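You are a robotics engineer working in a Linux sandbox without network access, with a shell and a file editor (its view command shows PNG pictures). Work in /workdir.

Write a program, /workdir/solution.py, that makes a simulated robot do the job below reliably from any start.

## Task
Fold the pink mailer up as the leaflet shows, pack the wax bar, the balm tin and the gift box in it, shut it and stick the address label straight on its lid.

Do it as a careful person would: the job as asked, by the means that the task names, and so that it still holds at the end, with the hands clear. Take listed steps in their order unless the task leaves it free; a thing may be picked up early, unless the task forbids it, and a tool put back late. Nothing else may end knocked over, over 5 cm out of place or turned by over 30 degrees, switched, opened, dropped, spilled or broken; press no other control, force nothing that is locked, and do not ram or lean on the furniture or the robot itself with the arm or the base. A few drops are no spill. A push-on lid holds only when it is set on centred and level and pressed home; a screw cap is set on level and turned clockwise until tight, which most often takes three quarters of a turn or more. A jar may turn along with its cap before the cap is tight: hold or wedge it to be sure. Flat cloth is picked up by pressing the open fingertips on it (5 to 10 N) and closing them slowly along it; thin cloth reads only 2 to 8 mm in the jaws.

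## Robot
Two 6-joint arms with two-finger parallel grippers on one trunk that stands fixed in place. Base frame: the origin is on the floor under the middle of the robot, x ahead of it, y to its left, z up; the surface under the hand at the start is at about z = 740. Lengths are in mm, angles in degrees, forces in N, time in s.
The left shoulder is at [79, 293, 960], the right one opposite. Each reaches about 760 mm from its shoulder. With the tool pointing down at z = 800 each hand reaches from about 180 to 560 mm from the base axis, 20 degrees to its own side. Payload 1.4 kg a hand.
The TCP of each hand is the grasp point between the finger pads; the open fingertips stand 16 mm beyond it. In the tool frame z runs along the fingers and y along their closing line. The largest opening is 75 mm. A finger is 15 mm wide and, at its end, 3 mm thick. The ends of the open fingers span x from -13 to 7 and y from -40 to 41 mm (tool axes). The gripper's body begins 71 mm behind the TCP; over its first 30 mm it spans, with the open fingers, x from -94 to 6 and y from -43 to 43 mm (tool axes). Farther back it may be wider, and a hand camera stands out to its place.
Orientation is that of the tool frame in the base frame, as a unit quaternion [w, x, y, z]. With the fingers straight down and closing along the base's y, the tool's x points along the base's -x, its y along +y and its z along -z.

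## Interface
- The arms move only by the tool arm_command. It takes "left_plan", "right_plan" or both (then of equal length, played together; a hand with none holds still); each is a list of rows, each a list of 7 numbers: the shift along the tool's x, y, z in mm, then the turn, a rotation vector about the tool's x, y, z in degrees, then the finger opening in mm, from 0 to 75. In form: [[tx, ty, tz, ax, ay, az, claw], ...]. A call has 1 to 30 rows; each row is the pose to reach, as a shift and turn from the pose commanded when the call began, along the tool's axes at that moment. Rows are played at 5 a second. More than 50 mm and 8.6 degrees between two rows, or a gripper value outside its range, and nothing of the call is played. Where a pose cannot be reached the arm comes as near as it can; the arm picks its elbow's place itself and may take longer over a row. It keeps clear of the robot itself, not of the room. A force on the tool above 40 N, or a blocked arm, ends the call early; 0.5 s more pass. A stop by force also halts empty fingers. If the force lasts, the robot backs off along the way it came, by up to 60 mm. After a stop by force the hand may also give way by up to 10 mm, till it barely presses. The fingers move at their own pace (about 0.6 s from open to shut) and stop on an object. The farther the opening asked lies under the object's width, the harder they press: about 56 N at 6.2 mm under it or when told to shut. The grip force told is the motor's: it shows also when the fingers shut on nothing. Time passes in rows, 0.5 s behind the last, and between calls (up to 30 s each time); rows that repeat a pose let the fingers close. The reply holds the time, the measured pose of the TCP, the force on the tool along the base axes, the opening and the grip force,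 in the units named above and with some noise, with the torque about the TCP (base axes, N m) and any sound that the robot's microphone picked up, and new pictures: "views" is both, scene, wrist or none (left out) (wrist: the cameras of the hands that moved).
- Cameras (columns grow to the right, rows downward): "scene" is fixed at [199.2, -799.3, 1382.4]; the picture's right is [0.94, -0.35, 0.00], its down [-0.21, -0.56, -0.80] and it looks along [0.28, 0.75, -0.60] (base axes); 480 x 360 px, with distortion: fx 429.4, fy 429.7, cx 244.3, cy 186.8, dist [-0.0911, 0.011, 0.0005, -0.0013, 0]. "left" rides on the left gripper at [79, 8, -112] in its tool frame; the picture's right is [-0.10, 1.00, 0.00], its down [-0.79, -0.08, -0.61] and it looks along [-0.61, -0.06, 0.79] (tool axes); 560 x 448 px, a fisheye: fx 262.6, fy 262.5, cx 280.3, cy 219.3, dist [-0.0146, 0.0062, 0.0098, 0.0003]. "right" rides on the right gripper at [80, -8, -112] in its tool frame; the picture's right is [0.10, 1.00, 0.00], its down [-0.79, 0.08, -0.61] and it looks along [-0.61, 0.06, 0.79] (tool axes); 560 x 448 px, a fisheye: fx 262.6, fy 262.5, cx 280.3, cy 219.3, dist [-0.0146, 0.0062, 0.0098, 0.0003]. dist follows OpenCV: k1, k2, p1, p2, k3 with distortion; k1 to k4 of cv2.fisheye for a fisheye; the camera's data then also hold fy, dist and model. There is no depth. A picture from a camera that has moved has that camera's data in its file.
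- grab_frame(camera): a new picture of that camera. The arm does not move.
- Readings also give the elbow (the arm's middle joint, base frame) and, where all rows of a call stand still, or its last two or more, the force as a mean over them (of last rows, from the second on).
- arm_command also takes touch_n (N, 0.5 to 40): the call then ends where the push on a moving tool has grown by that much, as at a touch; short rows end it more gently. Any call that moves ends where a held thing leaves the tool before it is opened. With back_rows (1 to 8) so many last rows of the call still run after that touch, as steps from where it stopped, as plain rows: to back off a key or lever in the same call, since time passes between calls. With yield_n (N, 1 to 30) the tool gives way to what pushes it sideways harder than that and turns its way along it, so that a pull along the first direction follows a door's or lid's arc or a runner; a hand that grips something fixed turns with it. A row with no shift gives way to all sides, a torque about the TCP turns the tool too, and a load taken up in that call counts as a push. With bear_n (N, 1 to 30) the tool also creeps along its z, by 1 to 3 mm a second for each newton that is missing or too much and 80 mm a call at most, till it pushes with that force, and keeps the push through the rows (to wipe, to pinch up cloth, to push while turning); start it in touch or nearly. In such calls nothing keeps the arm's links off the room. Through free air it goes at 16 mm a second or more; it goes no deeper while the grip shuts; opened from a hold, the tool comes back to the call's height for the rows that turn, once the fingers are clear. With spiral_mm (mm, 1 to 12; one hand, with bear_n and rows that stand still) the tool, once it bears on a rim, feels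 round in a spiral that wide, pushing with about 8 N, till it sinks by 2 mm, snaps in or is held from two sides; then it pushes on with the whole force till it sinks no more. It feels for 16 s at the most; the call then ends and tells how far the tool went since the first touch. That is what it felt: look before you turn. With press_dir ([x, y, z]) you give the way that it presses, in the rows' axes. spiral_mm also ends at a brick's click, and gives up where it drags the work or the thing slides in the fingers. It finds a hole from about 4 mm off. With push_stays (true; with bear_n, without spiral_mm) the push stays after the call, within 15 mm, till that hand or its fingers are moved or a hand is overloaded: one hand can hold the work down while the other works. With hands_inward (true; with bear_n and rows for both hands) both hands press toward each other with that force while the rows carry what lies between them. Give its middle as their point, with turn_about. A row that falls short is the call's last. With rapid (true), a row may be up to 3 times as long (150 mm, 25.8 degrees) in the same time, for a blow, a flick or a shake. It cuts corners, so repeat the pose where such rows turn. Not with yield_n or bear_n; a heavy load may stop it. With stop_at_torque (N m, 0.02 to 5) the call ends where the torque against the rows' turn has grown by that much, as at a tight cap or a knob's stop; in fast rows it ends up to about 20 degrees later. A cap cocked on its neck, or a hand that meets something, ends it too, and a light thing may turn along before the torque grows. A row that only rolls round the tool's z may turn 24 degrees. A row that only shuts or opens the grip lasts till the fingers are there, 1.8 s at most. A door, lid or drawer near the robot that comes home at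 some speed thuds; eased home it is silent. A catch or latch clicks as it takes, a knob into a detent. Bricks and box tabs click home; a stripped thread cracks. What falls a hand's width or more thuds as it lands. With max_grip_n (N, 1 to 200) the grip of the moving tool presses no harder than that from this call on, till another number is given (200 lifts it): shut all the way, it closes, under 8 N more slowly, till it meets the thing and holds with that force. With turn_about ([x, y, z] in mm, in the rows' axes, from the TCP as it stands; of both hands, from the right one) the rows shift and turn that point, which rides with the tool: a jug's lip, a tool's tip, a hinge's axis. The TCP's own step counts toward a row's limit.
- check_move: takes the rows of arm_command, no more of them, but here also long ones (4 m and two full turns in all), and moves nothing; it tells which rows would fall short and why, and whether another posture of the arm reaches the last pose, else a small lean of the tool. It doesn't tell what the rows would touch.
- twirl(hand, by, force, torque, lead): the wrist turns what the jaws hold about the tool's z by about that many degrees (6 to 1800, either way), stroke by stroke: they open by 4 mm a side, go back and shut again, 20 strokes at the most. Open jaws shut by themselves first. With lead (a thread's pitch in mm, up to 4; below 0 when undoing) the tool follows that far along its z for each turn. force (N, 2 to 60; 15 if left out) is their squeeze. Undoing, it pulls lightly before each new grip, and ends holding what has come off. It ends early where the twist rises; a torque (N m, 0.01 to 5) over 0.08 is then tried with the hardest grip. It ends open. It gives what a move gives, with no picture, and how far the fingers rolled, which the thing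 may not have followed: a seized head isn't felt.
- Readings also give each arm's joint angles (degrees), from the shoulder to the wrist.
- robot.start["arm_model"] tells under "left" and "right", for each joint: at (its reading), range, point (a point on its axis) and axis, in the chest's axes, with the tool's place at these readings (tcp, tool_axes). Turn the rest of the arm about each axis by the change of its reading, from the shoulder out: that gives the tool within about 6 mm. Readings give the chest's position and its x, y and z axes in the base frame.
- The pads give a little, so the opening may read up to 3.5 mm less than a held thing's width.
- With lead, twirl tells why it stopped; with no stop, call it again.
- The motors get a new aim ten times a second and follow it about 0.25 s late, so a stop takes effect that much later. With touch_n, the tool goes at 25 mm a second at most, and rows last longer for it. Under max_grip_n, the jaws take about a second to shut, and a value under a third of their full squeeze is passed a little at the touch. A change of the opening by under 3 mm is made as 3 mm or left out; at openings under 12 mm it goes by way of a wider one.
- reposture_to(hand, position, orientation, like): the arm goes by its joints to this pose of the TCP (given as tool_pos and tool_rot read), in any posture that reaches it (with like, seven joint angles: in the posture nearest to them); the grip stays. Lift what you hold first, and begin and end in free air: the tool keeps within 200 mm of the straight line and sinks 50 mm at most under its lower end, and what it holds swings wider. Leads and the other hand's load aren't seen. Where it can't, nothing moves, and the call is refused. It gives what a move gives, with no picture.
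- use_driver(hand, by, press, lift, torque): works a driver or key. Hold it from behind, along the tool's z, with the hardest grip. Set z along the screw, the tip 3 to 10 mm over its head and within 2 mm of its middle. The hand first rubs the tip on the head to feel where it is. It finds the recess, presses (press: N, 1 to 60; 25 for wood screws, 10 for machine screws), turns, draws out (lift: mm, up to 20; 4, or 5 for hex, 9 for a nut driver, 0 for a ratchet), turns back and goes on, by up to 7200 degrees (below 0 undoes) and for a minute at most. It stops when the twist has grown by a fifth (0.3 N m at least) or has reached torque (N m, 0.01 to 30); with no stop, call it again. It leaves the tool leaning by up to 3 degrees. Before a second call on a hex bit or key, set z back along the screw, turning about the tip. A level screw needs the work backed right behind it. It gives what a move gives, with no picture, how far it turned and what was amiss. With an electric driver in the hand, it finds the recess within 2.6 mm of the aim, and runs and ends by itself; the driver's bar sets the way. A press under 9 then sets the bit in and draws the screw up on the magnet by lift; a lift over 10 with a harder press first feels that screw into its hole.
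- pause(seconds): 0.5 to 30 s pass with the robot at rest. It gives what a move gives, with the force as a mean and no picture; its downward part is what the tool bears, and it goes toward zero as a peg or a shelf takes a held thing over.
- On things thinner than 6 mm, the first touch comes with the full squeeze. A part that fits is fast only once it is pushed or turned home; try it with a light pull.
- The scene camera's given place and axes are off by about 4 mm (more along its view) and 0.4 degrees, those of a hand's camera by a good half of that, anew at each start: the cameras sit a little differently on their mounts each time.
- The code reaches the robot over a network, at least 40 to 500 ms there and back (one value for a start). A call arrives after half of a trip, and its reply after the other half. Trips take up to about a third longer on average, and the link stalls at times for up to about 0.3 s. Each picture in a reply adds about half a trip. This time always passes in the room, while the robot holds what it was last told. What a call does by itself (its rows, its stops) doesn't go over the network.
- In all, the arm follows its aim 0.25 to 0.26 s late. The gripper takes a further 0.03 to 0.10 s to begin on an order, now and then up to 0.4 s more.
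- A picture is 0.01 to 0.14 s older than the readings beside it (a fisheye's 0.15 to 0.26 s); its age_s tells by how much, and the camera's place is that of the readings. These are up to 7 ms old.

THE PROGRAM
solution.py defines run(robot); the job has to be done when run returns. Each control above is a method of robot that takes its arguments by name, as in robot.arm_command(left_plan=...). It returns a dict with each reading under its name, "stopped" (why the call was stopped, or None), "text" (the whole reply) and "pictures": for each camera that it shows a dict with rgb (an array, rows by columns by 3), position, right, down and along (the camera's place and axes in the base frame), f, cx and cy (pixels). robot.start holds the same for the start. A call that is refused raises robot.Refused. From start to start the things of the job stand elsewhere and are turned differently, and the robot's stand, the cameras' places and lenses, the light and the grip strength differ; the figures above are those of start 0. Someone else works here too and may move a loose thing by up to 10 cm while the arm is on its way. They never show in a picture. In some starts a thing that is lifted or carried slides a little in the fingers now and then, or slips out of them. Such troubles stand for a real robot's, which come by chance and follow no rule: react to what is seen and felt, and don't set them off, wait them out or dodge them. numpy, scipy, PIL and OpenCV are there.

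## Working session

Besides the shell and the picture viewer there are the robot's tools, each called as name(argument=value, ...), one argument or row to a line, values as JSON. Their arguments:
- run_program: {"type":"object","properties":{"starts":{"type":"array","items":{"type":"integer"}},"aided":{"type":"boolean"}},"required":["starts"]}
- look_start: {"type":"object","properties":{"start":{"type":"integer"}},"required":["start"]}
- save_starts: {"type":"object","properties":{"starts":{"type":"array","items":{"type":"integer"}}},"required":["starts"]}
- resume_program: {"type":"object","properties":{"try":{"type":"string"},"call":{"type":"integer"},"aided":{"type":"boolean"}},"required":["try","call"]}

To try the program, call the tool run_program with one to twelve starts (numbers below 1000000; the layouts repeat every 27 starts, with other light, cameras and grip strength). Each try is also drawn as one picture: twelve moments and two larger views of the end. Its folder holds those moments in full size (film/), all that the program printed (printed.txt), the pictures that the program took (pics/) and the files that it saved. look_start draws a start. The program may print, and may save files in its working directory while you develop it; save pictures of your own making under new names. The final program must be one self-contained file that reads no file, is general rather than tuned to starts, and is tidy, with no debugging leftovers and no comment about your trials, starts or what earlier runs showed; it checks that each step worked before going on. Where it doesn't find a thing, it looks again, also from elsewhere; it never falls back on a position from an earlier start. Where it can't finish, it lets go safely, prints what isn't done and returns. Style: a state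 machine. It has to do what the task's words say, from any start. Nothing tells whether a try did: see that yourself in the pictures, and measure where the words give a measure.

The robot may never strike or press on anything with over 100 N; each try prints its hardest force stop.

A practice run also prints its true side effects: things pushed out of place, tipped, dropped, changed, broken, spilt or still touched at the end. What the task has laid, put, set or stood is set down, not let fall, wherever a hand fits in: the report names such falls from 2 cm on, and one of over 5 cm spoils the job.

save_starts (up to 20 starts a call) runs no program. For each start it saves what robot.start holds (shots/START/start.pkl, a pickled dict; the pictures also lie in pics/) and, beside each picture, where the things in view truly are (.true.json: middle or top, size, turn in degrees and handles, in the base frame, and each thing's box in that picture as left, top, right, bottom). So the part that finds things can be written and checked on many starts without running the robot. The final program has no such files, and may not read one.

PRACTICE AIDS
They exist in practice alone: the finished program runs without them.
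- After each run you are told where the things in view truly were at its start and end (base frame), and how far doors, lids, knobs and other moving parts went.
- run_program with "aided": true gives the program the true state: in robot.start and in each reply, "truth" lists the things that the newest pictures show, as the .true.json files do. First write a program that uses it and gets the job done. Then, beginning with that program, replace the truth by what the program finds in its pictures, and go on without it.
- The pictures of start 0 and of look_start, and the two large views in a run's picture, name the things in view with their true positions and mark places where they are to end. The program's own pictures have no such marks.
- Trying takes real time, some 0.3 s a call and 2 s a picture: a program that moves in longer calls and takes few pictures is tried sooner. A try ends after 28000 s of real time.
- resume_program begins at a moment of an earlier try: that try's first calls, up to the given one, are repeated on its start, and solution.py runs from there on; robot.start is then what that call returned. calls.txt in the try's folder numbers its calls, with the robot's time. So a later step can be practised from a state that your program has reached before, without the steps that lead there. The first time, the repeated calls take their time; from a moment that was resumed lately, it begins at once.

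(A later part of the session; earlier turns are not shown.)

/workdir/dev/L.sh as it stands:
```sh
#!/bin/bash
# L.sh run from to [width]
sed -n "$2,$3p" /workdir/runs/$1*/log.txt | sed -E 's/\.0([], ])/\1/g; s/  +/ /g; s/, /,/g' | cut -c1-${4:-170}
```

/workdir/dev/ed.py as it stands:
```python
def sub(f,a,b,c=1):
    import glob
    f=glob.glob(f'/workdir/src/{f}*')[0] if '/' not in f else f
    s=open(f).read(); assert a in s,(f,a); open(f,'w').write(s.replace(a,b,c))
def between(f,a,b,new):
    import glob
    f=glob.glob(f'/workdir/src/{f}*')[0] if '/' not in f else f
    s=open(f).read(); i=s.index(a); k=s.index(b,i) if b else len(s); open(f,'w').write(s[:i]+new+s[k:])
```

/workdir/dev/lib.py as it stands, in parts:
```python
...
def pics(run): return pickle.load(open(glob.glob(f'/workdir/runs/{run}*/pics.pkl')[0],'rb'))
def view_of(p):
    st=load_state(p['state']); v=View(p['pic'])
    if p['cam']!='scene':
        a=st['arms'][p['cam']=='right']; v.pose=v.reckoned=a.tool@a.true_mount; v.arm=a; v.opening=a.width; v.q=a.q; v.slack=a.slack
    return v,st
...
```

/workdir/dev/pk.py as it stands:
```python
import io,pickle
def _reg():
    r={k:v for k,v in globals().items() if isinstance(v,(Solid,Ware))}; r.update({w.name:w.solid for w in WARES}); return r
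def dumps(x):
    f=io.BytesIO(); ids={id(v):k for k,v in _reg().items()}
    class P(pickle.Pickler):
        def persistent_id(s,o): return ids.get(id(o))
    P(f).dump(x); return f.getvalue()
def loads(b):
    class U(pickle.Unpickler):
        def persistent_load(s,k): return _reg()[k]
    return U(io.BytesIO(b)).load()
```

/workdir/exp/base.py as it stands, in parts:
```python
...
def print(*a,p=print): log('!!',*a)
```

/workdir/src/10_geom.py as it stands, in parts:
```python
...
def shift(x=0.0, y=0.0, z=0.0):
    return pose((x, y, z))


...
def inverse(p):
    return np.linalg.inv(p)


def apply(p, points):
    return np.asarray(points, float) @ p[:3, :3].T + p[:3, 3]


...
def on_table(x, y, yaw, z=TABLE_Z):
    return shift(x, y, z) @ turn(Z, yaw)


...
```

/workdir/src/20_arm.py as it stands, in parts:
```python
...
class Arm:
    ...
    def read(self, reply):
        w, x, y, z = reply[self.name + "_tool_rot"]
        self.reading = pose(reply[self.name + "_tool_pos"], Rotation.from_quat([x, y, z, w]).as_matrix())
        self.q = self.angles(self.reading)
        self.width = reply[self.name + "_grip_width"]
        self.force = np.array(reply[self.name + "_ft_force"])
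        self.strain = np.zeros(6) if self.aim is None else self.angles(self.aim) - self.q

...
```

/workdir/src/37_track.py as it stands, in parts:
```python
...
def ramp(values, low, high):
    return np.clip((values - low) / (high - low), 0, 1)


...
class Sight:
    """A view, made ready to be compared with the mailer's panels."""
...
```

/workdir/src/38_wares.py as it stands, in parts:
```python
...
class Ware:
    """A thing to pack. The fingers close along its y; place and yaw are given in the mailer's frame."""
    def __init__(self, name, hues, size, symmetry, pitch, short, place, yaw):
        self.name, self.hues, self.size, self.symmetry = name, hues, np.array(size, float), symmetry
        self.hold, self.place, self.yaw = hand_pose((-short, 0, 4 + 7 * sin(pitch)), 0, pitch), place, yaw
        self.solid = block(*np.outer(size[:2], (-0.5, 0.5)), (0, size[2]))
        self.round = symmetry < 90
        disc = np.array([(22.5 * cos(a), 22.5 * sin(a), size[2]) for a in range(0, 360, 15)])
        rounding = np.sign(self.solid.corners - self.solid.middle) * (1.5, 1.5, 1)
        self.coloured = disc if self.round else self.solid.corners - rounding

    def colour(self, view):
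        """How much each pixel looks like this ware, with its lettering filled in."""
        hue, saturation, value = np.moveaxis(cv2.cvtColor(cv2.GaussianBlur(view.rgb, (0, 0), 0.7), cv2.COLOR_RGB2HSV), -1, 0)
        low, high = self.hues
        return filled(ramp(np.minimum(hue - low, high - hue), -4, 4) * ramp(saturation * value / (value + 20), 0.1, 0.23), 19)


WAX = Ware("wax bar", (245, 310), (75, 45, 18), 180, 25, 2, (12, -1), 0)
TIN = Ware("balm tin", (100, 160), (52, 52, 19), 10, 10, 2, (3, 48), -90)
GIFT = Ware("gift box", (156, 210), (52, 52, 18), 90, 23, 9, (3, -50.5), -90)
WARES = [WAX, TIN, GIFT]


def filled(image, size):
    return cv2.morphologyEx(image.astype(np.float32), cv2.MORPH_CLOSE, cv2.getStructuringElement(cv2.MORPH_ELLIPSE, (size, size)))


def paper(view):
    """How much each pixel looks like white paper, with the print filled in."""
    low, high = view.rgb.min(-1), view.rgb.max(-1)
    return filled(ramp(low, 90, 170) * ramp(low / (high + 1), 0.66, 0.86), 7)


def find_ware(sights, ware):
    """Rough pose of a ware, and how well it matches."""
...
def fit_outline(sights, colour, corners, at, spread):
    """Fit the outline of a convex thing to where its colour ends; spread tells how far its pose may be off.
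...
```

```bash
cd /workdir && cp -r src bak/src_117 && python3 - <<'E'
exec(open('dev/ed.py').read())
between('38','    def colour(self, view):','\n\nWAX = ','''    def colour(self, view):
        """How much each pixel looks like this ware, with its lettering and the glare on it filled in."""
        hue, saturation, value = np.moveaxis(cv2.cvtColor(cv2.GaussianBlur(view.rgb, (0, 0), 0.7), cv2.COLOR_RGB2HSV), -1, 0)
        low, high = self.hues
        like = ramp(np.minimum(hue - low, high - hue), -4, 4) * ramp(saturation * value / (value + 20), 0.1, 0.23)
        glare = ramp(value, 185, 215) * ramp(-saturation, -0.23, -0.13)
        count, spots = cv2.connectedComponents(cv2.morphologyEx(np.uint8(glare > 0.5), cv2.MORPH_OPEN, disc(9)))
        for spot in (np.uint8(spots == i) for i in range(1, count)):
            inner, outer = cv2.dilate(spot, disc(5)), cv2.dilate(spot, disc(11))
            if like[outer > inner].mean() > 0.2:
                like = np.minimum(like + glare * outer, 1)
        return filled(like, 19)
''')
between('38','def filled(image, size):','\n\ndef paper','''def disc(size):
    return cv2.getStructuringElement(cv2.MORPH_ELLIPSE, (size, size))


def filled(image, size):
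    return cv2.morphologyEx(image.astype(np.float32), cv2.MORPH_CLOSE, disc(size))
''')
sub('38','''        disc = np.array([(22.5''','''        face = np.array([(22.5''')
sub('38','self.coloured = disc if','self.coloured = face if')
E
cat > dev/t71.py <<'E'
exec(open('dev/lib.py').read())
import time
new=Ware.colour
def old(self, view):
    hue, saturation, value = np.moveaxis(cv2.cvtColor(cv2.GaussianBlur(view.rgb, (0, 0), 0.7), cv2.COLOR_RGB2HSV), -1, 0)
    low, high = self.hues
    return filled(ramp(np.minimum(hue - low, high - hue), -4, 4) * ramp(saturation * value / (value + 20), .1,.23), 19)
N=0; ims=[]
for run in sys.argv[1:]:
  for p in pics(run):
    if p['cam']!='left' or not p['state']: continue
    v,st=view_of(p)
    if 'gauge' not in st: continue
    for w in WARES:
        t=p['truth'].get(w.name)
        if not t or t['foot_top_z'][0]>746: continue
        T=st['gauge']@on_table(*t['centre'][:2],t['yaw'],t['foot_top_z'][0])
        c=apply(inverse(v.pose),T[:3,3])
        if np.linalg.norm(c)>380 or c[2]<0.75*np.linalg.norm(c): continue
        N+=1
        t0=time.time(); a=new(w,v); dt=time.time()-t0; b=old(w,v)
        if np.abs(a-b).sum()<30: continue
        out=[]
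        for f in (b,a):
            Ware.colour=lambda s,v,f=f:f
            s=Sight(v,[]); at,m=find_ware([s],w)
            at,sh=fit_outline([s],w.colour,w.coloured,at@shift(z=-w.size[2]),(20,20,.5,0,0,0 if w.round else 15))
            out+=[f'{m:.2f} {sh:.2f}',(at-T)[:2,3]]
        print(run,p['n'],w.name[:4],*out,round(dt,2))
print(N)
E
(python3 dev/t71.py 117_start8 117_start10 117_start12 117_start13 117_start14 117_start15 > /tmp/a & python3 dev/t71.py 114_start6 114_start9 114_start11 113_start2 113_start4 113_start7 >/tmp/b; wait; cat /tmp/a /tmp/b)
```

```text
117_start8 312 wax  0.60 0.27 [-3.4 -0.4] 0.98 0.96 [ 1.  -0.5] 0.01
117_start8 334 wax  0.52 0.19 [-10.3  -1.2] 0.98 0.94 [ 1.2 -0.2] 0.01
117_start8 351 wax  0.51 0.26 [-6.9 -1.9] 0.98 0.94 [ 0.8 -0.6] 0.01
117_start12 283 wax  0.54 0.29 [256.7 333.6] 0.96 0.90 [2.  1.8] 0.01
117_start12 304 wax  0.43 0.20 [252.5 294.5] 0.98 0.89 [2.1 1.4] 0.01
117_start12 320 wax  0.53 0.27 [263.3 334.3] 0.95 0.84 [2.1 2.4] 0.01
231
114_start6 374 wax  0.84 0.99 [-0.6 -4.7] 0.85 0.99 [-0.6 -4.7] 0.01
114_start6 376 wax  0.84 0.94 [-0.9 -4.7] 0.85 0.94 [-0.9 -4.7] 0.01
208
```

```bash
cd /workdir && cat src/60_fold.py
```

```text
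# ---------------------------------------------------------------- folding

TOE = np.array([-6.0, 0.0, 15.2])       # the fingertip's corner on its slanted side
HEEL = np.array([6.0, 0.0, 15.2])       # and that on its straight side
PALM = np.array([6.0, 0.0, -71.0])      # the edge of the hand's body between the fingers
CREASE_TORQUE = 1.2                     # N mm for each mm of a crease that is being folded
PIN_FORCE = 23
FRONT_PEAK = 143                        # creased so far, the front wall stays upright
ROLLING = np.transpose([                # a side wall's roll; the finger's radius and lean, the opening, the effort
    (10, 48, 45, 0, 1), (25, 48, 45, 60, 1), (45, 48, 40, 72, 1), (70, 47, 33, 74, 1),
    (95, 46, 22, 66, 1), (120, 46, 10, 53, 1), (142, 47, 2, 42, 0.6)])


def springs_back_to(angle):
    return 0.56 * max(angle - 12.5, 0)


class Flap:
    """A flat flap, and how a finger raises it: one corner of its tip lifts the edge, the other slips in under it.

    A row holds the flap's angle, the finger's distance from the crease, the hand's twist, pitch and lean,
    the share of the force that acts along the flap, and the opening.
    """

    def __init__(self, name, across, yaw, length, force, *rows):
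        self.name, self.across, self.yaw, self.length, self.force = name, across, yaw, length, force
        self.finger = np.sign(np.cross(Z, PANELS[name][2]) @ turn(Z, yaw)[:3, 1])
        self.table = 0.0        # the height at which the finger has felt the table
        lift = atan2(7.5, length)
        self.landing = (0, length + 8, -8, 0, 6, 0, 60)
        self.lifting = [(0.7 * lift, length, -8, 25, 6, 1, 60), (lift, length, -8, 35, 35, 1, 60),
                        (lift, length, 8, 35, 35, 0.9, 60)]
        self.rows = rows


def front_wall(arm):
    return Flap("front", arm.side * 45, -arm.side * 90, WALL, 9.0,
                (20, 65, 8, 38, 38, 0.9, 60), (35, 62, 4, 40, 38, 0.6, 60), (50, 58, 0, 42, 35, 0.3, 60),
                (70, 52, 0, 45, 25, 0, 30), *[(angle, 50, 0, 45, 10, 0, 20) for angle in (90, 110, 127, FRONT_PEAK)])


def back_ear(arm):
    return Flap(arm.name + " back ear", 82, 0, EAR, 5.5,
                (22, 51.5, 8, 35, 38, 0.65, 60), (38, 49, 4, 35, 38, 0.45, 60), (55, 44, 0, 35, 32, 0.15, 60),
                (75, 38, 0, 25, 20, 0, 30), *[(angle, 36, 0, 20, 10, 0, 20) for angle in (95, 115, 135)])


def side_wall(arm):
    return Flap(arm.name + " outer", 0, 0, SIDE_FLAP, 4.2,
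                (11, 133, 8, 35, 42, 0.8, 60), (19, 127, 4, 30, 55, 0.4, 60), (28, 115, 0, 25, 65, 0, 50),
                (40, 100, 0, 25, 65, 0, 50), (55, 96, 0, 25, 58, 0, 50),
                *[(angle, 96, 0, 25, 50, 0, 60) for angle in (70, 85, 96)])


def finished_wall(arm):
    return {f"{arm.name} {part}": 90 for part in ("outer", "top", "inner", "front ear", "back ear")}


class Folder(Finder):

    def along(self, *direction):
        return self.box[:3, :3] @ direction

    def on_panel(self, name, angle, radius, across, **others):
        """A point on a panel's outer face at some fold, the way out from the crease, and the way it folds."""
        _, point, axis, _ = PANELS[name]
        at = panel_poses(self.box, {**self.angles, **others, name: angle})[name]
        out = np.cross(Z, axis)
        return apply(at, point + across * np.abs(axis) + radius * out - CARD / 2 * Z), at[:3, :3] @ out, at[:3, 2]

    def pushing(self, name, angle, radius, across, attitude, opening=None, edgewise=0.0, effort=1.0, **others):
        """The stop at which a hand holds a panel at an angle, against its crease."""
        point, out, onward = self.on_panel(name, angle, radius, across, **others)
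        _, _, axis, outline = PANELS[name]
        force = effort * CREASE_TORQUE * np.ptp(outline @ axis) * min(angle / 12.5, 1) / radius
        return Stop(pose(point, self.box[:3, :3]) @ attitude, opening, force * onward - edgewise * out,
                    {**others, name: angle})

    def pin(self, arm):
        """Hold the mailer down with the open fingertips."""
        def way(y, yaw, pitch):
            return [Stop(self.hand((51, arm.side * y, CARD + 7 * sin(pitch)), -arm.side * yaw, pitch), 60)]

        stop, = way(*self.roomiest(arm, way, (35, 20), (90, 65, 45), (45, 35, 25, 15, 8)))
        self.reach(arm, self.reachable(arm, shift(z=80) @ stop.tool), stop.opening)
        self.move(arm, stop)
        self.press(arm, -PIN_FORCE * Z)
        arm.holding = "floor"

    def unpin(self, *arms, rise=90.0):
        for arm in arms:
            arm.holding = None
        self.together({arm: [Stop(arm.tool), shift(z=8) @ arm.tool] for arm in arms}, stride=3)
        self.together({arm: [self.reachable(arm, shift(z=rise) @ arm.goal)] for arm in arms})

    def drag(self, target):
        """Slide the flat blank with the fingertips of both hands."""
        def hold(arm, box, yaw, y, lean):
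            return box @ hand_pose((0, arm.side * y, CARD + 2), -arm.side * yaw, 12, arm.side * lean)

        ways, holds = {}, {}
        for arm in self.arms:
            choice = self.roomiest(arm, lambda *choice: [Stop(hold(arm, box, *choice), 0) for box in (self.box, target)],
                                   (15, 45, 70), (140, 120, 105), (0, 15))
            first, last, holds[arm] = [hold(arm, box, *choice) for box in (self.box, target, pose())]
            self.reach(arm, shift(z=40) @ first, 0)
            way = apply(last, TIP) - apply(first, TIP)
            push = 3.7 * way / max(np.linalg.norm(way), 4) - 7 * Z
            ways[arm] = [first, *[Stop(first, push=-7 * Z)] * 2, Stop(first, push=push), Stop(last, push=push)]
        self.together(ways, stride=8, twist=2)
        self.steer({arm: way[-1:] * 4 for arm, way in ways.items()}, leeway=40)
        left, right = [apply(arm.tool, TIP) for arm in self.arms]
        self.box = on_table(*left[:2], atan2(*(left - right)[1::-1]) - 90) @ shift(y=-apply(holds[self.left], TIP)[1])
        self.note('dragged')
        self.unpin(*self.arms)

    def slide(self, arm, target):
        """Move the blank by its raised front wall."""
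        wall = self.angles["front"]

        def way(pitch):
            upright = hand_pose((-HALF_DEPTH, arm.side * 30, 45), -arm.side * 90, pitch)
            return [Stop(self.box @ turn(Y, wall - 90, PANELS["front"][1]) @ upright, 36, angles={"front": wall})]

        grasp, = way(*self.roomiest(arm, way, (30, 20, 40)))
        self.reach(arm, grasp.tool @ shift(z=-45), 36)
        self.move(arm, grasp)
        self.grip(arm, 0, max_grip_n=45)
        self.holds(arm, "front", 1, 5)
        self.carry(target)
        self.let_go(arm)

    def under(self, flap, angle, radius, twist, pitch, lean, share, opening, effort=1.0, down=0.0):
        """The stop of a hand for a row of a flap."""
        attitude = hand_pose((0, 0, flap.table), flap.yaw + flap.finger * twist, pitch, -flap.finger * lean,
                             TOE + flap.finger * opening / 2 * Y)
        stop = self.pushing(flap.name, angle, radius, flap.across, attitude, opening,
                            share * flap.force * (1 + 0.12 * self.attempt), effort)
        stop.push -= down * Z
        return stop

    def scoop(self, arm, flap):
        """Feel for the table beside a flat flap, push against its edge, and fold it up."""
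        def toe():
            """How far the fingertip's corner is beyond the flap's edge, and how high."""
            edge, out, _ = self.on_panel(flap.name, 0, flap.length, flap.across)
            return np.array([out, Z]) @ (apply(arm.tool, TOE + flap.finger * arm.width / 2 * Y) - edge)

        beside = self.under(flap, *flap.landing)
        self.reach(arm, self.reachable(arm, shift(z=40) @ beside.tool), beside.opening)
        self.move(arm, beside, stride=15)
        self.press(arm, -5 * Z)
        flap.table = np.clip(toe()[1], -3, 3)
        pinning = self.other(arm)
        self.press(pinning, max(flap.force - 5.5, 0) * self.on_panel(flap.name, 0, 0, 0)[1] - PIN_FORCE * Z)
        self.move(arm, *[self.under(flap, 0, flap.length - 1, -8, 0, 6, share, 60, down=down) for share, down in (
            (0.3, 5), (0.6, 5), (0.8, 4.5), (1, 4), (1, 3), (1, 2), (1, 2))], stride=3)
        self.note(('toe', round(float(flap.table), 1), *toe().round(1).tolist()))
        self.move(arm, *[self.under(flap, *row) for row in flap.lifting], stride=4, twist=2)
        self.note('under')
        if flap.length > EAR and toe()[0] < -25 and self.angles.get(flap.name, 0) < 3:
            raise Trouble(f"the {flap.name} has slipped off the finger")
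        self.together({arm: [self.under(flap, *row) for row in flap.rows],
                       pinning: [Stop(pinning.goal, push=pinning.push * (row[5], row[5], 1)) for row in flap.rows]},
                      stride=5 + flap.length / 50)
        self.note('over')

    def raise_front(self, arm):
        flap = front_wall(arm)
        self.scoop(arm, flap)
        self.insist([arm], self.on_panel("front", FRONT_PEAK, 0, 0)[2], 9)
        self.call("pause", seconds=4)
        self.move(arm, *[self.under(flap, angle, 50, 0, 45, 10, 0, 20, 0) for angle in (120, 95, 72)], stride=10)
        self.angles["front"] = springs_back_to(FRONT_PEAK)
        self.move(arm, shift(z=45) @ arm.goal)

    def sweep(self, arm, name, across, length=EAR, peak=135, seconds=5):
        """Fold in an ear or a wing that stands free in the air, with the inner face of a finger."""
        parent = inverse(self.box) @ panel_poses(self.box, self.angles)[PANELS[name][0]]
        tilt = atan2(parent[2, 0], parent[0, 0])

        def stop(pitch, wedge, angle, radius, opening, effort=1.0):
            corner = (6 * np.sign(pitch - tilt), arm.side * opening / 2, 15.2)
            attitude = pose(axes=parent[:3, :3]) @ hand_pose((0, 0, 0), 0, pitch - tilt, -arm.side * wedge, corner)
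            result = self.pushing(name, angle, radius, across, attitude, opening, 0, effort)
            result.angles = {name: max(angle, 0)}
            return result

        def way(pitch, wedge):
            return [stop(pitch, wedge, -10, length + 6, 24, 0), stop(pitch, wedge, -10, length - 6, 24, 0),
                    stop(pitch, wedge, 10, length - 9, 24), stop(pitch, wedge, 35, length - 13, 24),
                    *[stop(pitch, np.interp(angle, (35, 95), (wedge, 5)), angle, length - 15, 24)
                      for angle in steps(35, peak, 20)]]

        pitch, wedge = self.roomiest(arm, way, (20, 10, 30, 0, 40), (50, 40))
        stops = way(pitch, wedge)
        self.reach(arm, pose(self.along(0, arm.side * 15, 10)) @ stops[0].tool, 24)
        self.move(arm, *stops, stride=8)
        self.note('swept')
        self.insist([arm], self.on_panel(name, peak, 0, 0)[2], 5)
        self.call("pause", seconds=seconds)
        rest = springs_back_to(peak)
        self.move(arm, *[stop(pitch, 10, angle, length - 15, 40, 0) for angle in steps(peak, rest - 12, 20)], stride=12)
        self.angles[name] = rest
        self.move(arm, Stop(arm.goal @ shift(z=-50), angles={name: rest}))

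    def fold_flat_ear(self, arm):
        flap = back_ear(arm)
        self.scoop(arm, flap)
        self.insist([arm], self.on_panel(flap.name, 135, 0, 0)[2], 5)
        self.move(arm, *[self.under(flap, angle, 36, 0, 20, 10, 0, 30, 0) for angle in (115, 90, 62)], stride=10)
        self.angles[flap.name] = springs_back_to(135)
        self.move(arm, arm.goal @ shift(z=-45))

    def on_ear(self, arm, wall, angle, opening=None, down=0.0):
        """The stop of a hand that holds a wall's ear by the faces, at an angle of that wall."""
        _, point, axis, _ = PANELS[wall]
        return Stop(self.box @ turn(axis, angle - 90, point) @ arm.upright, opening, -down * Z,
                    {wall: angle, f"{arm.name} {wall} ear": 90})

    def take_ear(self, arm, wall):
        """Straddle an ear, however it splays, bring it square and grip it."""
        def way(pitch):
            arm.upright = hand_pose((x, arm.side * EAR_AT, z), 0, pitch)
            grasp = self.on_ear(arm, wall, self.angles.get(wall, 0), 24)
            upright = [self.on_ear(arm, wall, 89, 0)] * (wall == "front")
            return [*[Stop(pose(part * splay) @ grasp.tool @ shift(z=-back), 40, angles=grasp.angles)
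                      for part, back in ((0.8, 40), (0.6, 0))], grasp, *upright]

        x, z, pitches = (28, 33, range(50, 121, 5)) if wall == "back" else (-25, 36, range(15, 41, 5))
        splay = self.along(0, arm.side * EAR * cos(self.angles[f"{arm.name} {wall} ear"]), 0)
        above, astride, grasp, *_ = way(*self.roomiest(arm, way, pitches))
        self.reach(arm, above.tool, above.opening)
        self.move(arm, astride, grasp)
        self.grip(arm, 0, max_grip_n=45)
        self.note('gripped')
        self.holds(arm, "ear", 1, 5)

    def heave(self, arm, wall, angle, down):
        """Turn a wall by the ear that a hand holds, as far as the hand has room."""
        first = self.on_ear(arm, wall, self.angles.get(wall, 0))
        arm.upright = arm.upright @ inverse(first.tool) @ arm.goal
        stops = [self.on_ear(arm, wall, part, None, down) for part in steps(first.angles[wall], angle, 3)]
        stops[1:] = itertools.takewhile(lambda stop: self.leeway(arm, [stop]) > 4, stops[1:])
        self.move(arm, *stops, twist=4)
        self.angles.update(stops[-1].angles)
        self.note(('heaved', round(self.angles[wall])))
        return self.angles[wall]

    def carry(self, target):
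        """Move the mailer by what the hands hold of it."""
        change, lift, self.box = target @ inverse(self.box), shift(z=5), target
        self.together({arm: [lift @ arm.tool, lift @ change @ arm.tool, Stop(change @ arm.tool, push=arm.push)]
                       if arm.holding else [arm.goal, self.lookout(arm), self.lookout(arm)]
                       for arm in self.arms}, stride=10, twist=2)
        self.note('carried')

    def hold_ears(self, arm):
        """Stand the fingertips on the floor, and shut them on the ends of both ears of a side."""
        ears = {f"{arm.name} {part}": angle for part, angle in (("front ear", 90), ("back ear", 90), ("outer", 30))}
        outside, astride, low = [self.hand((15, arm.side * y, z), 0, 33) for y, z in ((94, 25), (EAR_AT, 20), (EAR_AT, 6))]
        self.reach(arm, outside @ shift(z=-65), 36)
        self.move(arm, Stop(outside, angles=ears), Stop(astride, 12), stride=12)
        self.move(arm, Stop(astride, 7), low, Stop(low, push=-7 * Z), stride=4)
        self.grip(arm, 0, max_grip_n=45)
        self.note('shut')
        self.holds(arm, "ears", 1, 6)
        self.press(arm, -12 * Z)
        self.note('firm')

    def holds(self, arm, part, least, most):
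        """Check by the opening that the fingers have shut on as much card as they should."""
        arm.holding = part if least <= arm.width <= most or DRY else None
        if not arm.holding:
            raise Trouble(f"the {arm.name} hand has shut on {arm.width:.0f} mm")

    def let_go(self, arm, opening=36, rise=45):
        if arm.holding == "floor":
            return self.unpin(arm)
        arm.holding = None
        self.move(arm, Stop(arm.tool))
        arm.contact = TIP
        self.grip(arm, opening)
        self.move(arm, self.reachable(arm, arm.goal @ shift(z=-rise)))

    def raise_side(self, arm):
        flap = side_wall(arm)
        self.scoop(arm, flap)
        self.move(arm, *[self.under(flap, angle, radius, 0, 25, 60, 0, 60, 0)
                         for angle, radius in ((80, 100), (60, 100), (38, 105), (35, 160))])
        self.angles[flap.name] = springs_back_to(93)

    def roll_side(self, arm):
        """Roll a side wall down over the ears with one finger while the other backs it."""
        side = arm.name

        def stop(outer, roll, pitch=48, most=45):
            top = np.interp(roll, (0, 25, 100, 160), (0, 13, 65, 80))
            radius, lean, opening, effort = [np.interp(roll, ROLLING[0], values) for values in ROLLING[1:]]
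            attitude = hand_pose((0, 0, 0), 0, np.interp(outer, (45, 90), (pitch, 48)),
                                 -arm.side * min(lean + 0.6 * (90 - outer), np.interp(outer, (45, 90), (most, 45))),
                                 (5, -arm.side * opening / 2, 15.2))
            return self.pushing(side + " inner", roll - top, radius, 28, attitude, opening, 0, effort * (roll > rolled),
                                **{side + " outer": outer, side + " top": top})

        def way(*attitude):
            first = stop(raised - 10, 0.8 * rolled, *attitude)
            beside = pose(self.along(0, arm.side * (45 - attitude[1]) / 2.5, 0)) @ first.tool
            return [Stop(beside @ shift(z=-45), first.opening), Stop(beside, angles=first.angles), first,
                    *[stop(outer, rolled + 10, *attitude) for outer in steps(raised, 90, 20)]]

        raised, rolled = self.angles[side + " outer"], min(self.rolled(arm), 110)
        above, *stops = way(*self.roomiest(arm, way, (48, 32, 16), (45, 32, 20)))
        self.reach(arm, above.tool, above.opening)
        self.move(arm, *stops, stride=12)
        self.note('upright')
        self.move(arm, *[stop(90, roll) for roll in ROLLING[0] if roll > rolled + 12], stride=6)
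        self.note('rolled')

    def rolled(self, arm):
        return max(sum(self.angles.get(f"{arm.name} {part}", 0) for part in ("top", "inner")), 0)

    def lock(self, *names):
        self.locked.update(names)
        self.angles.update(dict.fromkeys(names, 90))

    def astride(self, arm, opening):
        """The stop of a hand that has a rolled wall between its fingers and its palm on top."""
        return Stop(self.hand((34, arm.side * (95 - opening / 2), 20), 0, 50), opening, -3 * Z, finished_wall(arm))

    def square_wall(self, arm):
        arm.contact = PALM
        self.move(arm, self.astride(arm, 38), stride=4)
        self.press(arm, -24 * Z)
        self.note('squared')
        self.press(arm, -3 * Z)
        self.move(arm, self.astride(arm, 12), stride=2)

    def press_tabs(self, arm, load, squeeze):
        """Pinch the rolled wall flat under a load: its tabs find their slots, and drop in when the fingers part."""
        self.press(arm, -load * Z)
        self.grip(arm, 0, max_grip_n=squeeze)
        self.note('pinched')
        if not 6 < arm.width < 30 and not DRY:
            raise Trouble(f"the {arm.name} wall is not between the fingers")
        self.grip(arm, max(arm.width + 3, 16))
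        self.press(arm, -max(load, 14) * Z)
        self.clicks += 2 * DRY
        self.note(load)

    def keep_wall(self, arm):
        """Take a wall that has clicked home by its faces."""
        grasp = self.hand((30, arm.side * 89.8, 36), 0, 40)
        if np.linalg.norm(difference(arm.goal, grasp)) > 60:
            self.reach(arm, grasp @ shift(z=-70), 36)
        self.move(arm, Stop(arm.tool), grasp, stride=6)
        arm.contact = TIP
        self.grip(arm, 0, max_grip_n=45)
        self.press(arm, -8 * Z)
        self.holds(arm, "wall", 6, 12)
```

```bash
cd /workdir && cat src/90_states.py
```

```text
# ---------------------------------------------------------------- the states

ROOM_TO_ROLL = block((-70, 70), (-245, 245), (50, 110))
ROOM_TO_SHUT = block((-70, 100), (-200, 200), (50, 110))
ROOM_TO_PICK = block((-60, 60), (-52, 52), (70, 250))


class Machine(Labeller):
    """Each state does one step of the job, checks it, and gives the next state.

    A state that raises Trouble is entered again after the hands have made room and looked anew.
    """

    TRIES = 4

    def work(self):
        state, failures = self.finding_the_mailer, Counter()
        while state:
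            try:
                self.attempt = failures[state]
                state = state()
                self.reached(state)
            except (Trouble, self.robot.Refused) as trouble:
                if state != self.making_room:
                    self.interrupted = state
                if isinstance(trouble, Slipped):
                    self.left.held, self.right.held = {}, {}
                print(f"Trouble while {self.interrupted.__name__.replace('_', ' ')}: {trouble}.")
                failures[self.interrupted] += 1
                state = self.making_room if failures[self.interrupted] < self.TRIES else self.giving_up

    def back_off(self, arm):
        """Ease off, open the fingers and draw a hand out of the mailer."""
        arm.holding = None
        if apply(arm.tool, TIP)[2] < TABLE_Z + 165 or arm.width < 70:
            self.let_go(arm, np.clip(arm.width + 12, 36, 75))
            self.move(arm, self.reachable(arm, shift(z=40) @ arm.goal))

    def making_room(self):
        idle = [arm for arm in self.arms if not (arm.holding and arm.width > 0.8) and not arm.held]
        for arm in idle:
            self.back_off(arm)
        if self.interrupted != self.finding_the_mailer:
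            self.inspect(*idle, unsure=self.touched)
        return self.interrupted

    def giving_up(self):
        print(f"Not done: {self.interrupted.__name__.replace('_', ' ')}, and the steps after it.")
        for arm in self.arms:
            with suppress(Trouble, self.robot.Refused):
                for _, held in arm.held.values():
                    self.move(arm, shift(z=TRAY_Z - (arm.tool @ held)[2, 3]) @ arm.goal, stride=6)
            with suppress(Trouble, self.robot.Refused):
                self.back_off(arm)
        return None

    def expect(self, name, least, most=180):
        if not least <= self.angles.get(name, 0) <= most:
            raise Trouble(f"the {name} stands at {self.angles.get(name, 0):.0f} degrees")

    def lacks(self, name, least):
        return self.angles.get(name, 0) < least

    def best_place(self, works=(), room=None, wares=(), yaws=(0,), nearest=0):
        """The handiest place at which the mailer, a room round it and the hands at their stops keep clear of things.

        It leaves room to pack the wares. Also tells whether the present place will do as well.
        """
        boards = mailer_solids(self.box, self.angles)
        taken = {**self.things, **{ware: (ROOM_TO_PICK, pose(self.wares[ware][:3, 3])) for ware in wares}}
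        works = [*works, *[(self.left, Stop(self.over_place(ware, inverse(ware.hold), rise, 58), 56))
                           for ware in wares for rise in (0, 90)]]

        def leeway(change, least):
            if change is not changes[0]:
                least = 2 * gap({name: (solid, change @ at) for name, (solid, at) in boards.items()}, taken, least / 2 + 1)[0] - 2
                if room:
                    least = 2 * gap({"room": (room, change @ self.box)}, self.things, least / 2 + 1)[0] - 2
            for arm, stop in works:
                if least > -20:
                    hand = arm_solids(arm, change @ stop.tool, stop.opening)
                    least = gap(hand, self.things, gap(hand, PLATFORM, least + 5)[0] - 5)[0]
            return least

        places = np.array([self.box] + [on_table(x, y, yaw) for x in range(350, 471, 10) if x >= nearest
                                        for y in range(-170, 120, 8) for yaw in yaws])
        changes = list(places @ inverse(self.box))
        ease = np.min([[18] * len(places)] + [arm.margin(changes @ stop.tool) + 4 for arm, stop in works], 0) * 1.0
        x, y = places[:, :2, 3].T
        costs = 2 * np.abs(x - 420) + np.abs(y + 10) + 6 * np.abs([heading(place) for place in places])
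        best = None
        for i in np.argsort((costs - 30 * ease)[1:]) + 1:
            if best is None or costs[i] - 30 * ease[i] < costs[best] - 30 * ease[best]:
                ease[i] = leeway(changes[i], ease[i])
                best = min(i, best or i, key=lambda k: costs[k] - 30 * ease[k])
        present = leeway(changes[0], ease[0])
        log('   place', np.r_[places[best, :2, 3], heading(places[best]), present, ease[best]].round())
        return places[best], present > min(ease[best], 10) - 4 and x[0] >= nearest - 5

    def place_for(self, arm, flap, **limits):
        rows = [flap.landing, flap.lifting[1], *flap.rows[:4]]
        return self.best_place([(arm, self.under(flap, *row)) for row in rows], **limits)

    def centre_mailer(self, room, wares=()):
        """Carry the mailer, which the hands hold, to its best place."""
        target, _ = self.best_place(room=room, wares=wares)
        if np.abs(difference(self.box, target) * (1, 1, 0, 0, 0, 4)).max() > 12:
            self.carry(target)

    def shift_mailer(self):
        """Move the open mailer by a side wall, if it is in the way or out of place."""
        self.inspect(*self.arms)
        target, _ = self.best_place(room=ROOM_TO_SHUT, wares=set(WARES) - self.packed)
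        if np.abs(difference(self.box, target) * (1, 0.7, 0, 0, 0, 3.5)).max() > 14:
            self.take_wall(self.right)
            self.carry(target)
            self.let_go(self.right)
            self.inspect(*self.arms)

    def make_way(self, arm, flap):
        """Bring the blank to where a hand can raise a flap, and pin it with the other hand."""
        other = self.other(arm)
        if arm.holding:
            self.let_go(arm)
            self.inspect(*self.arms)
        target, will_do = self.place_for(arm, flap, yaws=(0, arm.side * 8, arm.side * 16))
        if not will_do:
            if other.holding:
                self.let_go(other)
            self.slide(self.right, target)
            self.inspect(*self.arms)
        self.keep_pinned(other)

    def keep_pinned(self, arm):
        if not arm.holding:
            self.pin(arm)
            self.inspect(self.other(arm))

    def ensure(self, arm, name, least, fold, *how):
        """Make a fold unless it is there, and check it."""
        if self.lacks(name, least):
            fold(arm, *how)
            self.inspect(arm, unsure=[name])
        self.expect(name, least)

    def finding_the_mailer(self):
        self.find_mailer()
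        self.calibrate()
        self.table_edge = self.box[0, 3] - 142
        stand, clarity = find_stand([self.sight(arm) for arm in self.arms], self.box)
        log('stand', stand[:2, 3], heading(stand), clarity)
        if clarity > 0.25:
            self.things["leaflet"] = STAND, stand
        return self.finding_the_other_things

    def finding_the_other_things(self):
        self.find_wares(WARES)
        x, y = self.wares[GIFT][:2, 3] - self.wares[TIN][:2, 3]
        self.things["tray"] = TRAY, on_table(*self.wares[WAX][:2, 3], atan2(y, x))
        self.find_label()
        return self.placing_the_blank

    def placing_the_blank(self):
        """The finger needs some table in front of the blank, so this comes no nearer than it was laid."""
        self.inspect(*self.arms)
        for _ in range(4):
            target, will_do = self.place_for(self.right, front_wall(self.right), nearest=min(self.table_edge + 140, 470))
            if will_do and abs(heading(self.box)) < 12:
                return self.raising_the_front_wall
            self.drag(target)
            self.inspect(*self.arms)
        raise Trouble("the blank does not come along")

    def raising_the_front_wall(self):
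        if self.attempt and self.left.holding and self.lacks("front", 5):
            self.table_edge += 15
            self.let_go(self.left)
            return self.placing_the_blank
        self.keep_pinned(self.left)
        self.ensure(self.right, "front", 60, self.raise_front)
        return self.folding_the_right_ears

    def fold_ears(self, arm):
        self.make_way(arm, back_ear(arm))
        self.ensure(arm, arm.name + " front ear", 58, self.sweep, arm.name + " front ear", -85)
        self.ensure(arm, arm.name + " back ear", 58, self.fold_flat_ear)

    def folding_the_right_ears(self):
        self.fold_ears(self.right)
        return self.folding_the_left_ears

    def folding_the_left_ears(self):
        self.fold_ears(self.left)
        return self.raising_the_left_side

    def fold_side(self, arm):
        if self.lacks(arm.name + " outer", 22):
            self.make_way(arm, side_wall(arm))
        self.ensure(arm, arm.name + " outer", 22, self.raise_side)

    def raising_the_left_side(self):
        self.fold_side(self.left)
        return self.raising_the_right_side

    def raising_the_right_side(self):
        self.fold_side(self.right)
        self.let_go(self.left)
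        self.inspect(self.left)
        return self.raising_the_back_wall

    def raising_the_back_wall(self):
        """The hands take turns at the back ears; each turns the wall as far as its wrist goes."""
        arm = self.left if self.right.holding else self.right
        other = self.other(arm)
        if not arm.holding:
            self.take_ear(arm, "back")
        if other.holding:
            self.centre_mailer(ROOM_TO_ROLL)
            self.let_go(other)
            self.inspect(other)
        angle = self.heave(arm, "back", 88, 7)
        self.inspect(other, unsure=["back"])
        self.expect("back", angle - 15)
        if angle < 20:
            raise Trouble("the back wall does not come up")
        return self.standing_the_walls_upright if arm is self.left and angle > 78 else self.raising_the_back_wall

    def standing_the_walls_upright(self):
        """The side walls fit only while the front and back walls lean out a little."""
        if not self.left.holding:
            return self.raising_the_back_wall
        if not 84 < self.angles["front"] < 89:
            self.take_ear(self.right, "front")
            self.heave(self.right, "front", *((89, 3) if self.lacks("front", 86) else (87, 0)))
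            self.let_go(self.right)
            self.inspect(self.right, unsure=["front"])
            self.expect("front", 81, 93)
        self.hold_ears(self.right)
        self.let_go(self.left)
        self.inspect(self.left, unsure=["front", "back", "left outer"])
        return self.leaning_the_lid_back

    def leaning_the_lid_back(self):
        if not self.right.holding:
            return self.raising_the_back_wall
        if not self.lacks("lid", -12):
            self.lean_lid(self.left)
            self.inspect(self.left, unsure=["lid"])
        self.expect("lid", -45, -12)
        return self.rolling_the_left_wall

    def finish_wall(self, arm):
        """Roll a side wall in and press it till both its tabs click."""
        if arm.name + " inner" not in self.locked:
            if self.clicks < 2:
                self.roll_side(arm)
                self.square_wall(arm)
            for load, squeeze in ((4, 45), (10, 25), (14, 25), (18, 35), (8, 18), (24, 45), (12, 25)):
                if self.clicks < 2:
                    self.press_tabs(arm, load, squeeze)
            if not self.clicks and not DRY:
                raise Trouble("the tabs do not click home")
            self.lock(*finished_wall(arm))
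            self.clicks = 0
        if not arm.holding:
            self.keep_wall(arm)

    def rolling_the_left_wall(self):
        if not self.right.holding and "left inner" not in self.locked:
            return self.raising_the_back_wall
        self.finish_wall(self.left)
        if self.right.holding:
            self.let_go(self.right)
        self.inspect(self.right, unsure=["right outer"])
        return self.rolling_the_right_wall

    def rolling_the_right_wall(self):
        if not self.left.holding:
            self.keep_wall(self.left)
            self.inspect(self.right)
        self.finish_wall(self.right)
        self.lock("front", "back")
        self.centre_mailer(ROOM_TO_SHUT, WARES)
        for arm, rise in ((self.right, 100), (self.left, 70)):
            if arm.holding:
                self.let_go(arm, rise=rise)
        return self.packing

    def packing(self):
        if self.attempt and not self.left.held:
            self.shift_mailer()
            self.count_contents(self.left)
        ware = next((ware for ware in WARES if ware not in self.packed), None)
        if ware is None:
            return self.folding_the_wings
        if not self.left.held:
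            self.find_wares([ware], self.wares[ware][:2, 3])
            self.pick(self.left, ware)
        self.inspect(self.right)
        self.put(self.left, ware)
        self.count_contents(self.left)
        if ware not in self.packed:
            raise Trouble(f"the {ware.name} does not lie in its place")
        return self.packing

    def folding_the_wings(self):
        for arm in self.arms:
            if arm.holding:
                self.let_go(arm)
        self.shift_mailer()
        if any(self.lacks(wing, 50) for wing in WINGS):
            self.turn_wings()
            self.inspect(*self.arms, unsure=["lid", *WINGS])
        for wing in WINGS:
            self.expect(wing, 50)
        return self.squaring_the_wings

    def squaring_the_wings(self):
        """Creased far enough, the wings spring back to stand square, and then fit between the side walls."""
        peaks = dict.fromkeys(self.arms, 150 + 3 * self.attempt)
        for _ in range(3):
            self.squeeze_wings(peaks)
            self.inspect(*self.arms, unsure=["lid", *WINGS])
            if not any(self.lacks(wing, 84) for wing in WINGS):
                return self.creasing_the_tuck_flap
            peaks = {arm: peak + 3 * self.lacks(arm.name + " wing", 84) for arm, peak in peaks.items()}
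        raise Trouble("the wings do not stay square")

    def steady_mailer(self):
        if not self.left.holding:
            self.take_wall(self.left)
            self.inspect(self.right)

    def creasing_the_tuck_flap(self):
        self.steady_mailer()
        if self.lacks("tuck", 50):
            self.crease_tuck(self.right)
            self.inspect(self.right, unsure=["lid", "tuck"])
        self.expect("tuck", 50)
        return self.tucking_the_flap_in

    def tucking_the_flap_in(self):
        if self.left.holding:
            self.let_go(self.left)
        self.inspect(*self.arms, unsure=["lid", "tuck"])
        self.lock(*WINGS)
        if self.lacks("lid", 66):
            self.pinch_ridge(self.right)
            self.lower_ridge(self.right)
            self.push_home(self.right)
            self.inspect(*self.arms, unsure=["lid", "tuck"])
        self.expect("lid", 66)
        return self.pressing_the_lid_shut

    def pressing_the_lid_shut(self):
        if self.lacks("lid", 66):
            return self.tucking_the_flap_in
        self.ensure(self.right, "lid", 86, self.press_lid)
        return self.taking_the_label

    def taking_the_label(self):
        self.find_label()
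        turned = heading(self.box) > 12
        try:
            self.take_label(self.right, -5 if turned else 6)
        except NoRoom:
            if turned:
                raise
            return self.turning_the_mailer
        return self.sticking_the_label_on

    def turning_the_mailer(self):
        """The wrist cannot turn the label far to the right, so the mailer is turned to meet it."""
        self.turn_mailer(20 - heading(self.box))
        self.inspect(*self.arms)
        if heading(self.box) <= 12:
            raise Trouble("the mailer does not turn")
        return self.pressing_the_lid_shut

    def sticking_the_label_on(self):
        if not self.right.held:
            return self.taking_the_label if self.label_on_lid() is None else self.smoothing_the_label
        self.lay_label(self.right)
        return self.smoothing_the_label

    def smoothing_the_label(self):
        self.smooth_label(self.left)
        self.inspect(self.right, self.left)
        offset = self.label_on_lid()
        if offset is None:
            raise Trouble("the label is not on the lid")
        if abs(offset[5]) > 8:
            print(f"Not done: the label sticks {abs(offset[5]):.0f} degrees askew.")
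        return None
```

```bash
cd /workdir && dev/L.sh 117_start13 8 100 190
```

```text
 at label (123,-330,75) 0 1.0
== mark placing_the_blank 50 t 98.8
[54] seen (379,-40,-10) [-0.2 0.3 -0. ] sh0.99 
 place [410. -10. 0. -0. 18.]
[58] ('steer',[0.7,3.6,-7],[3.3,1.6,-7]) [411,-8,741] -1 0 | l (0,181,5) (0,7,0) F(2,-4,6) w0 r (50,-100,5) (-1,2,0) F(-4,-2,7) w0
[59] ('steer',[0.5,2.9,-7.1],[3.4,1.4,-6.9]) [411,-8,742] -1 0 | l (-1,180,5) (-1,7,0) F(3,-1,6) w0 r (49,-99,5) (-1,3,0) F(-4,-2,6) w0
[60] ('steer',[0.3,2.2,-7.3],[3.5,1.1,-6.8]) | l (-1,180,5) (-1,7,0) F(0,0,6) w0 r (50,-100,5) (-1,2,0) F(-5,-1,6) w0
[61] ('steer',[0.2,1.5,-7.3],[3.5,0.9,-6.7]) [412,-8,742] -1 0 | l (-1,181,5) (-1,8,0) F(-1,1,4) w0 r (57,-98,5) (7,4,0) F(-2,-1,1) w0
[61] dragged |
[67] seen (411,-10,-1) [-0.1 0.4 -0. ] sh1.00 
 place [410. -10. 0. 18. 18.]
== mark raising_the_front_wall 67 t 138.6
[72] seen (412,-9,-1) [ 0.6 1.4 -0.3] sh1.00 
[77] ('toe',0.3,0.5,0.3) [413,-8,741] -1 0 | l (48,33,3) (-2,-2,-4) F(6,1,24) w60 r (-93,-57,3) (-1,-2,0) F(-8,-1,-1) w61
[79] under [414,-9,742] 0 0 front=7.2 | r (-93,-51,21) (1,-5,-1) F(-9,-1,0) w60
[80] over [423,-9,741] 4 0 front=136.8 LFE=-4 RFE=-4 | l (55,36,9) (5,2,1) F(1,-4,18) w60 r (-1,-46,40) (6,3,9) F(-4,-1,8) w19
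[89] seen (425,-9,4) [3.8 1.7 0.2] sh0.99 front=77/76
== mark folding_the_right_ears 89 t 194.5
 place [410. -10. 0. 18. 18.]
[91] swept front=71.4 LFE=-1 RFE=141 | r (-35,-49,36) (-4,4,-1) F(0,0,1) w24
[97] seen (423,-9,4) [ 1.1 1.5 -0. ] sh1.00 front=71/71 RFE=85/83
[102] ('toe',0.5,-1.2,1.0) [423,-8,741] 4 0 RFE=83 | l (47,34,8) (5,3,0) F(0,-2,20) w60 r (72,-111,4) (0,1,1) F(3,-5,-1) w61
[104] under [423,-7,741] 4 0 RBE=31 | r (76,-96,30) (-4,18,7) F(2,-2,-2) w60
[105] over RBE=141 | r (78,-51,29) (2,5,1) F(-2,-2,1) w21
[110] seen (423,-7,4) [ 1.6 2. -0.2] sh1.00 RBE=73/73
== mark folding_the_left_ears 110 t 264.3
[115] seen (422,-8,4) [0.3 1. 0. ] sh1.00 
 place [410. -10. 0. 18. 18.]
 pin (35,90,35) []
[120] seen (422,-11,4) [-0.1 -1.8 -0.1] sh1.00 
 sweep (40,50) []
[124] swept LFE=133 RBE=73 | l (-32,67,44) (3,13,3) F(0,5,4) w25 r (48,-34,4) (-3,-1,-3) F(3,0,25) w60
 ! 126 stopped in row 2 (left hand): the held thing left the tool; the commanded pose is now the measured one
[135] seen (423,-10,5) [ 1.1 -0.4 0.2] sh0.99 front=66/67 LFE=104/103
[140] ('toe',1.7,0.2,2.1) front=67 LFE=103 | l (69,113,5) (-3,1,0) F(1,6,-1) w60 r (45,-34,2) (-5,0,-5) F(0,-1,27) w60
[142] under LBE=34 | l (76,96,31) (-5,-19,8) F(1,2,-2) w60
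[143] over LBE=145 | l (79,51,28) (2,-5,-1) F(-3,2,1) w20
[148] seen (422,-10,5) [-0.3 -0.9 0.3] sh0.99 LBE=73/74
== mark raising_the_left_side 148 t 368.0
 place [410. -42. 0. 10. 18.]
[153] ('toe',1.8,1.4,1.5) | l (-12,199,4) (-2,2,-1) F(0,4,0) w61
[155] under LO=2 | l (0,202,23) (1,1,-1) F(0,5,-1) w61
[157] over LFE=106 LO=96 LT=5 LI=4 | l (-5,62,122) (0,-1,2) F(-1,2,1) w59
[161] seen (422,-10,4) [ 0.2 -0.8 -0.1] sh0.99 LO=48
== mark raising_the_right_side 161 t 409.2
[166] seen (422,-8,4) [ 0.5 0.9 -0. ] sh0.98 
 place [410. 14. 0. 8. 18.]
 pin (35,90,8) []
[171] seen (422,-8,5) [0.4 1.7 0.1] sh0.99 
[176] ('toe',0.6,0.7,0.8) LFE=103 LBE=74 LO=48 LT=1 | l (48,37,3) (-3,2,-1) F(2,0,28) w60 r (-10,-199,4) (0,-2,0) F(1,-4,0) w60
[178] under RO=3 | r (-1,-200,24) (0,0,1) F(0,-4,-2) w60
[180] over front=67.4 RFE=105 RO=96 RT=6 RI=5 | r (-5,-63,120) (0,0,1) F(-2,-2,2) w59
[184] seen (422,-6,5) [0.8 2.6 0.3] sh0.98 RO=45
[189] seen (422,-7,4) [0.6 2. 0. ] sh0.96 
== mark raising_the_back_wall 189 t 484.9
 take_ear (100,) []
[192] gripped [424,-9,741] 4 0 LI=1 RFE=82 RBE=91 RO=46 RT=1 RI=1 | l (-26,150,175) (0,0,0) F(2,0,0) w75 r (88,-92,28) (0,-2,-2) F(-3,-2,0) w2
[193] ('heaved',32) [416,-11,741] 4 0 back=30.6 | r (62,-94,40) (-6,-4,-2) F(2,0,7) w2
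[195] seen (415,-13,4) [ 0.7 -0.3 -0.1] sh0.98 back=30/31 RBE=91/90
== mark raising_the_back_wall+ 195 t 500.2
 take_ear (60,) [(11,'tip 1','left outer',1)]
[198] gripped [416,-11,742] 4 0 LBE=90 | l (69,90,41) (-1,0,-1) F(-2,1,-1) w2
 place [420. -10. 0. 18. 18.]
[199] carried [418,-9,741] 0 0 back=30.2 | l (67,88,41) (-2,-1,0) F(4,-2,8) w2 r (69,-87,41) (-2,-1,0) F(-3,-1,10) w2
[205] seen (417,-10,0) [ 0.8 1.7 -0.3] sh0.99 LBE=91/90 RBE=73
[206] ('heaved',85) [416,-8,741] 1 0 back=85.5 | l (30,89,36) (-2,0,1) F(-3,1,12) w2 r (-23,-151,174) (0,-1,-1) F(2,1,0) w75
[208] seen (415,-11,1) [ 0.6 -0.9 -0.1] sh0.99 back=85/86 LFE=90/102 RBE=84
== mark standing_the_walls_upright 208 t 532.8
[211] gripped [416,-8,742] 1 0 front=67 RFE=90 RBE=80 RO=40 | r (-41,-88,44) (-1,2,-1) F(0,0,0) w2
[212] ('heaved',89) [416,-8,741] 1 0 front=87.7 | r (-26,-88,36) (-1,2,0) F(-2,0,2) w2
[218] seen (416,-12,1) [ 0.7 -1. -0.4] sh0.99 front=85/84 LFE=87/102
[222] shut [416,-9,741] 1 0 front=83.1 back=86 RBE=90 RO=19 | r (18,-86,8) (3,4,2) F(0,-1,8) w2
[223] firm | r (18,-86,8) (3,4,2) F(1,0,14) w2
[229] seen (417,-12,1) [ 1.9 -0.9 0.3] sh0.98 front=102/83 LFE=96 LBE=86 RBE=84/90 RO=19/19
== mark leaning_the_lid_back 229 t 582.5
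[231] bent [417,-8,741] 1 0 lid=-55 | l (132,43,116) (2,-2,0) F(-3,1,3) w0
[233] leaning [417,-8,742] 1 0 lid=-30 | l (60,45,153) (1,0,2) F(1,-1,0) w0
[236] seen (418,-11,1) [ 2.5 -0.7 0.5] sh0.99 front=104/83 lid=-32 RFE=94/89 RBE=84/90
== mark rolling_the_left_wall 236 t 605.4
[240] upright back=86.4 LO=90 LT=8 LI=7 | l (31,88,120) (0,-1,0) F(-2,3,1) w10
[241] rolled [417,-8,741] 1 0 front=83.7 LFE=90 LT=88 LI=53 | l (33,75,38) (1,-2,3) F(-2,0,3) w41
[243] squared front=84.2 LT=92 LI=60 | l (34,76,18) (0,0,-2) F(0,0,26) w38
 ! 245 stopped in row 7 (left hand): the held thing left the tool; the commanded pose is now the measured one
[250] pinched LT=69 LI=111 | l (37,89,25) (3,0,5) F(-3,1,9) w9
[252] 4 LT=71 LI=103 | l (38,86,26) (4,-3,6) F(-1,0,18) w16
[254] pinched LI=110 | l (38,89,25) (4,0,5) F(0,0,6) w9
[256] 10 | l (38,89,26) (4,0,6) F(-1,1,19) w16
[258] pinched LT=69 | l (38,88,26) (4,-1,6) F(-3,3,19) w10
[260] 14 | l (37,85,26) (3,-4,6) F(-1,-1,19) w16
[262] pinched | l (37,89,25) (3,0,5) F(-5,2,25) w9
[264] 18 | l (37,86,25) (3,-3,5) F(-1,-1,23) w16
[266] pinched | l (38,90,26) (4,1,6) F(-3,0,5) w9
[268] 8 | l (38,87,26) (4,-2,6) F(0,1,19) w16
```

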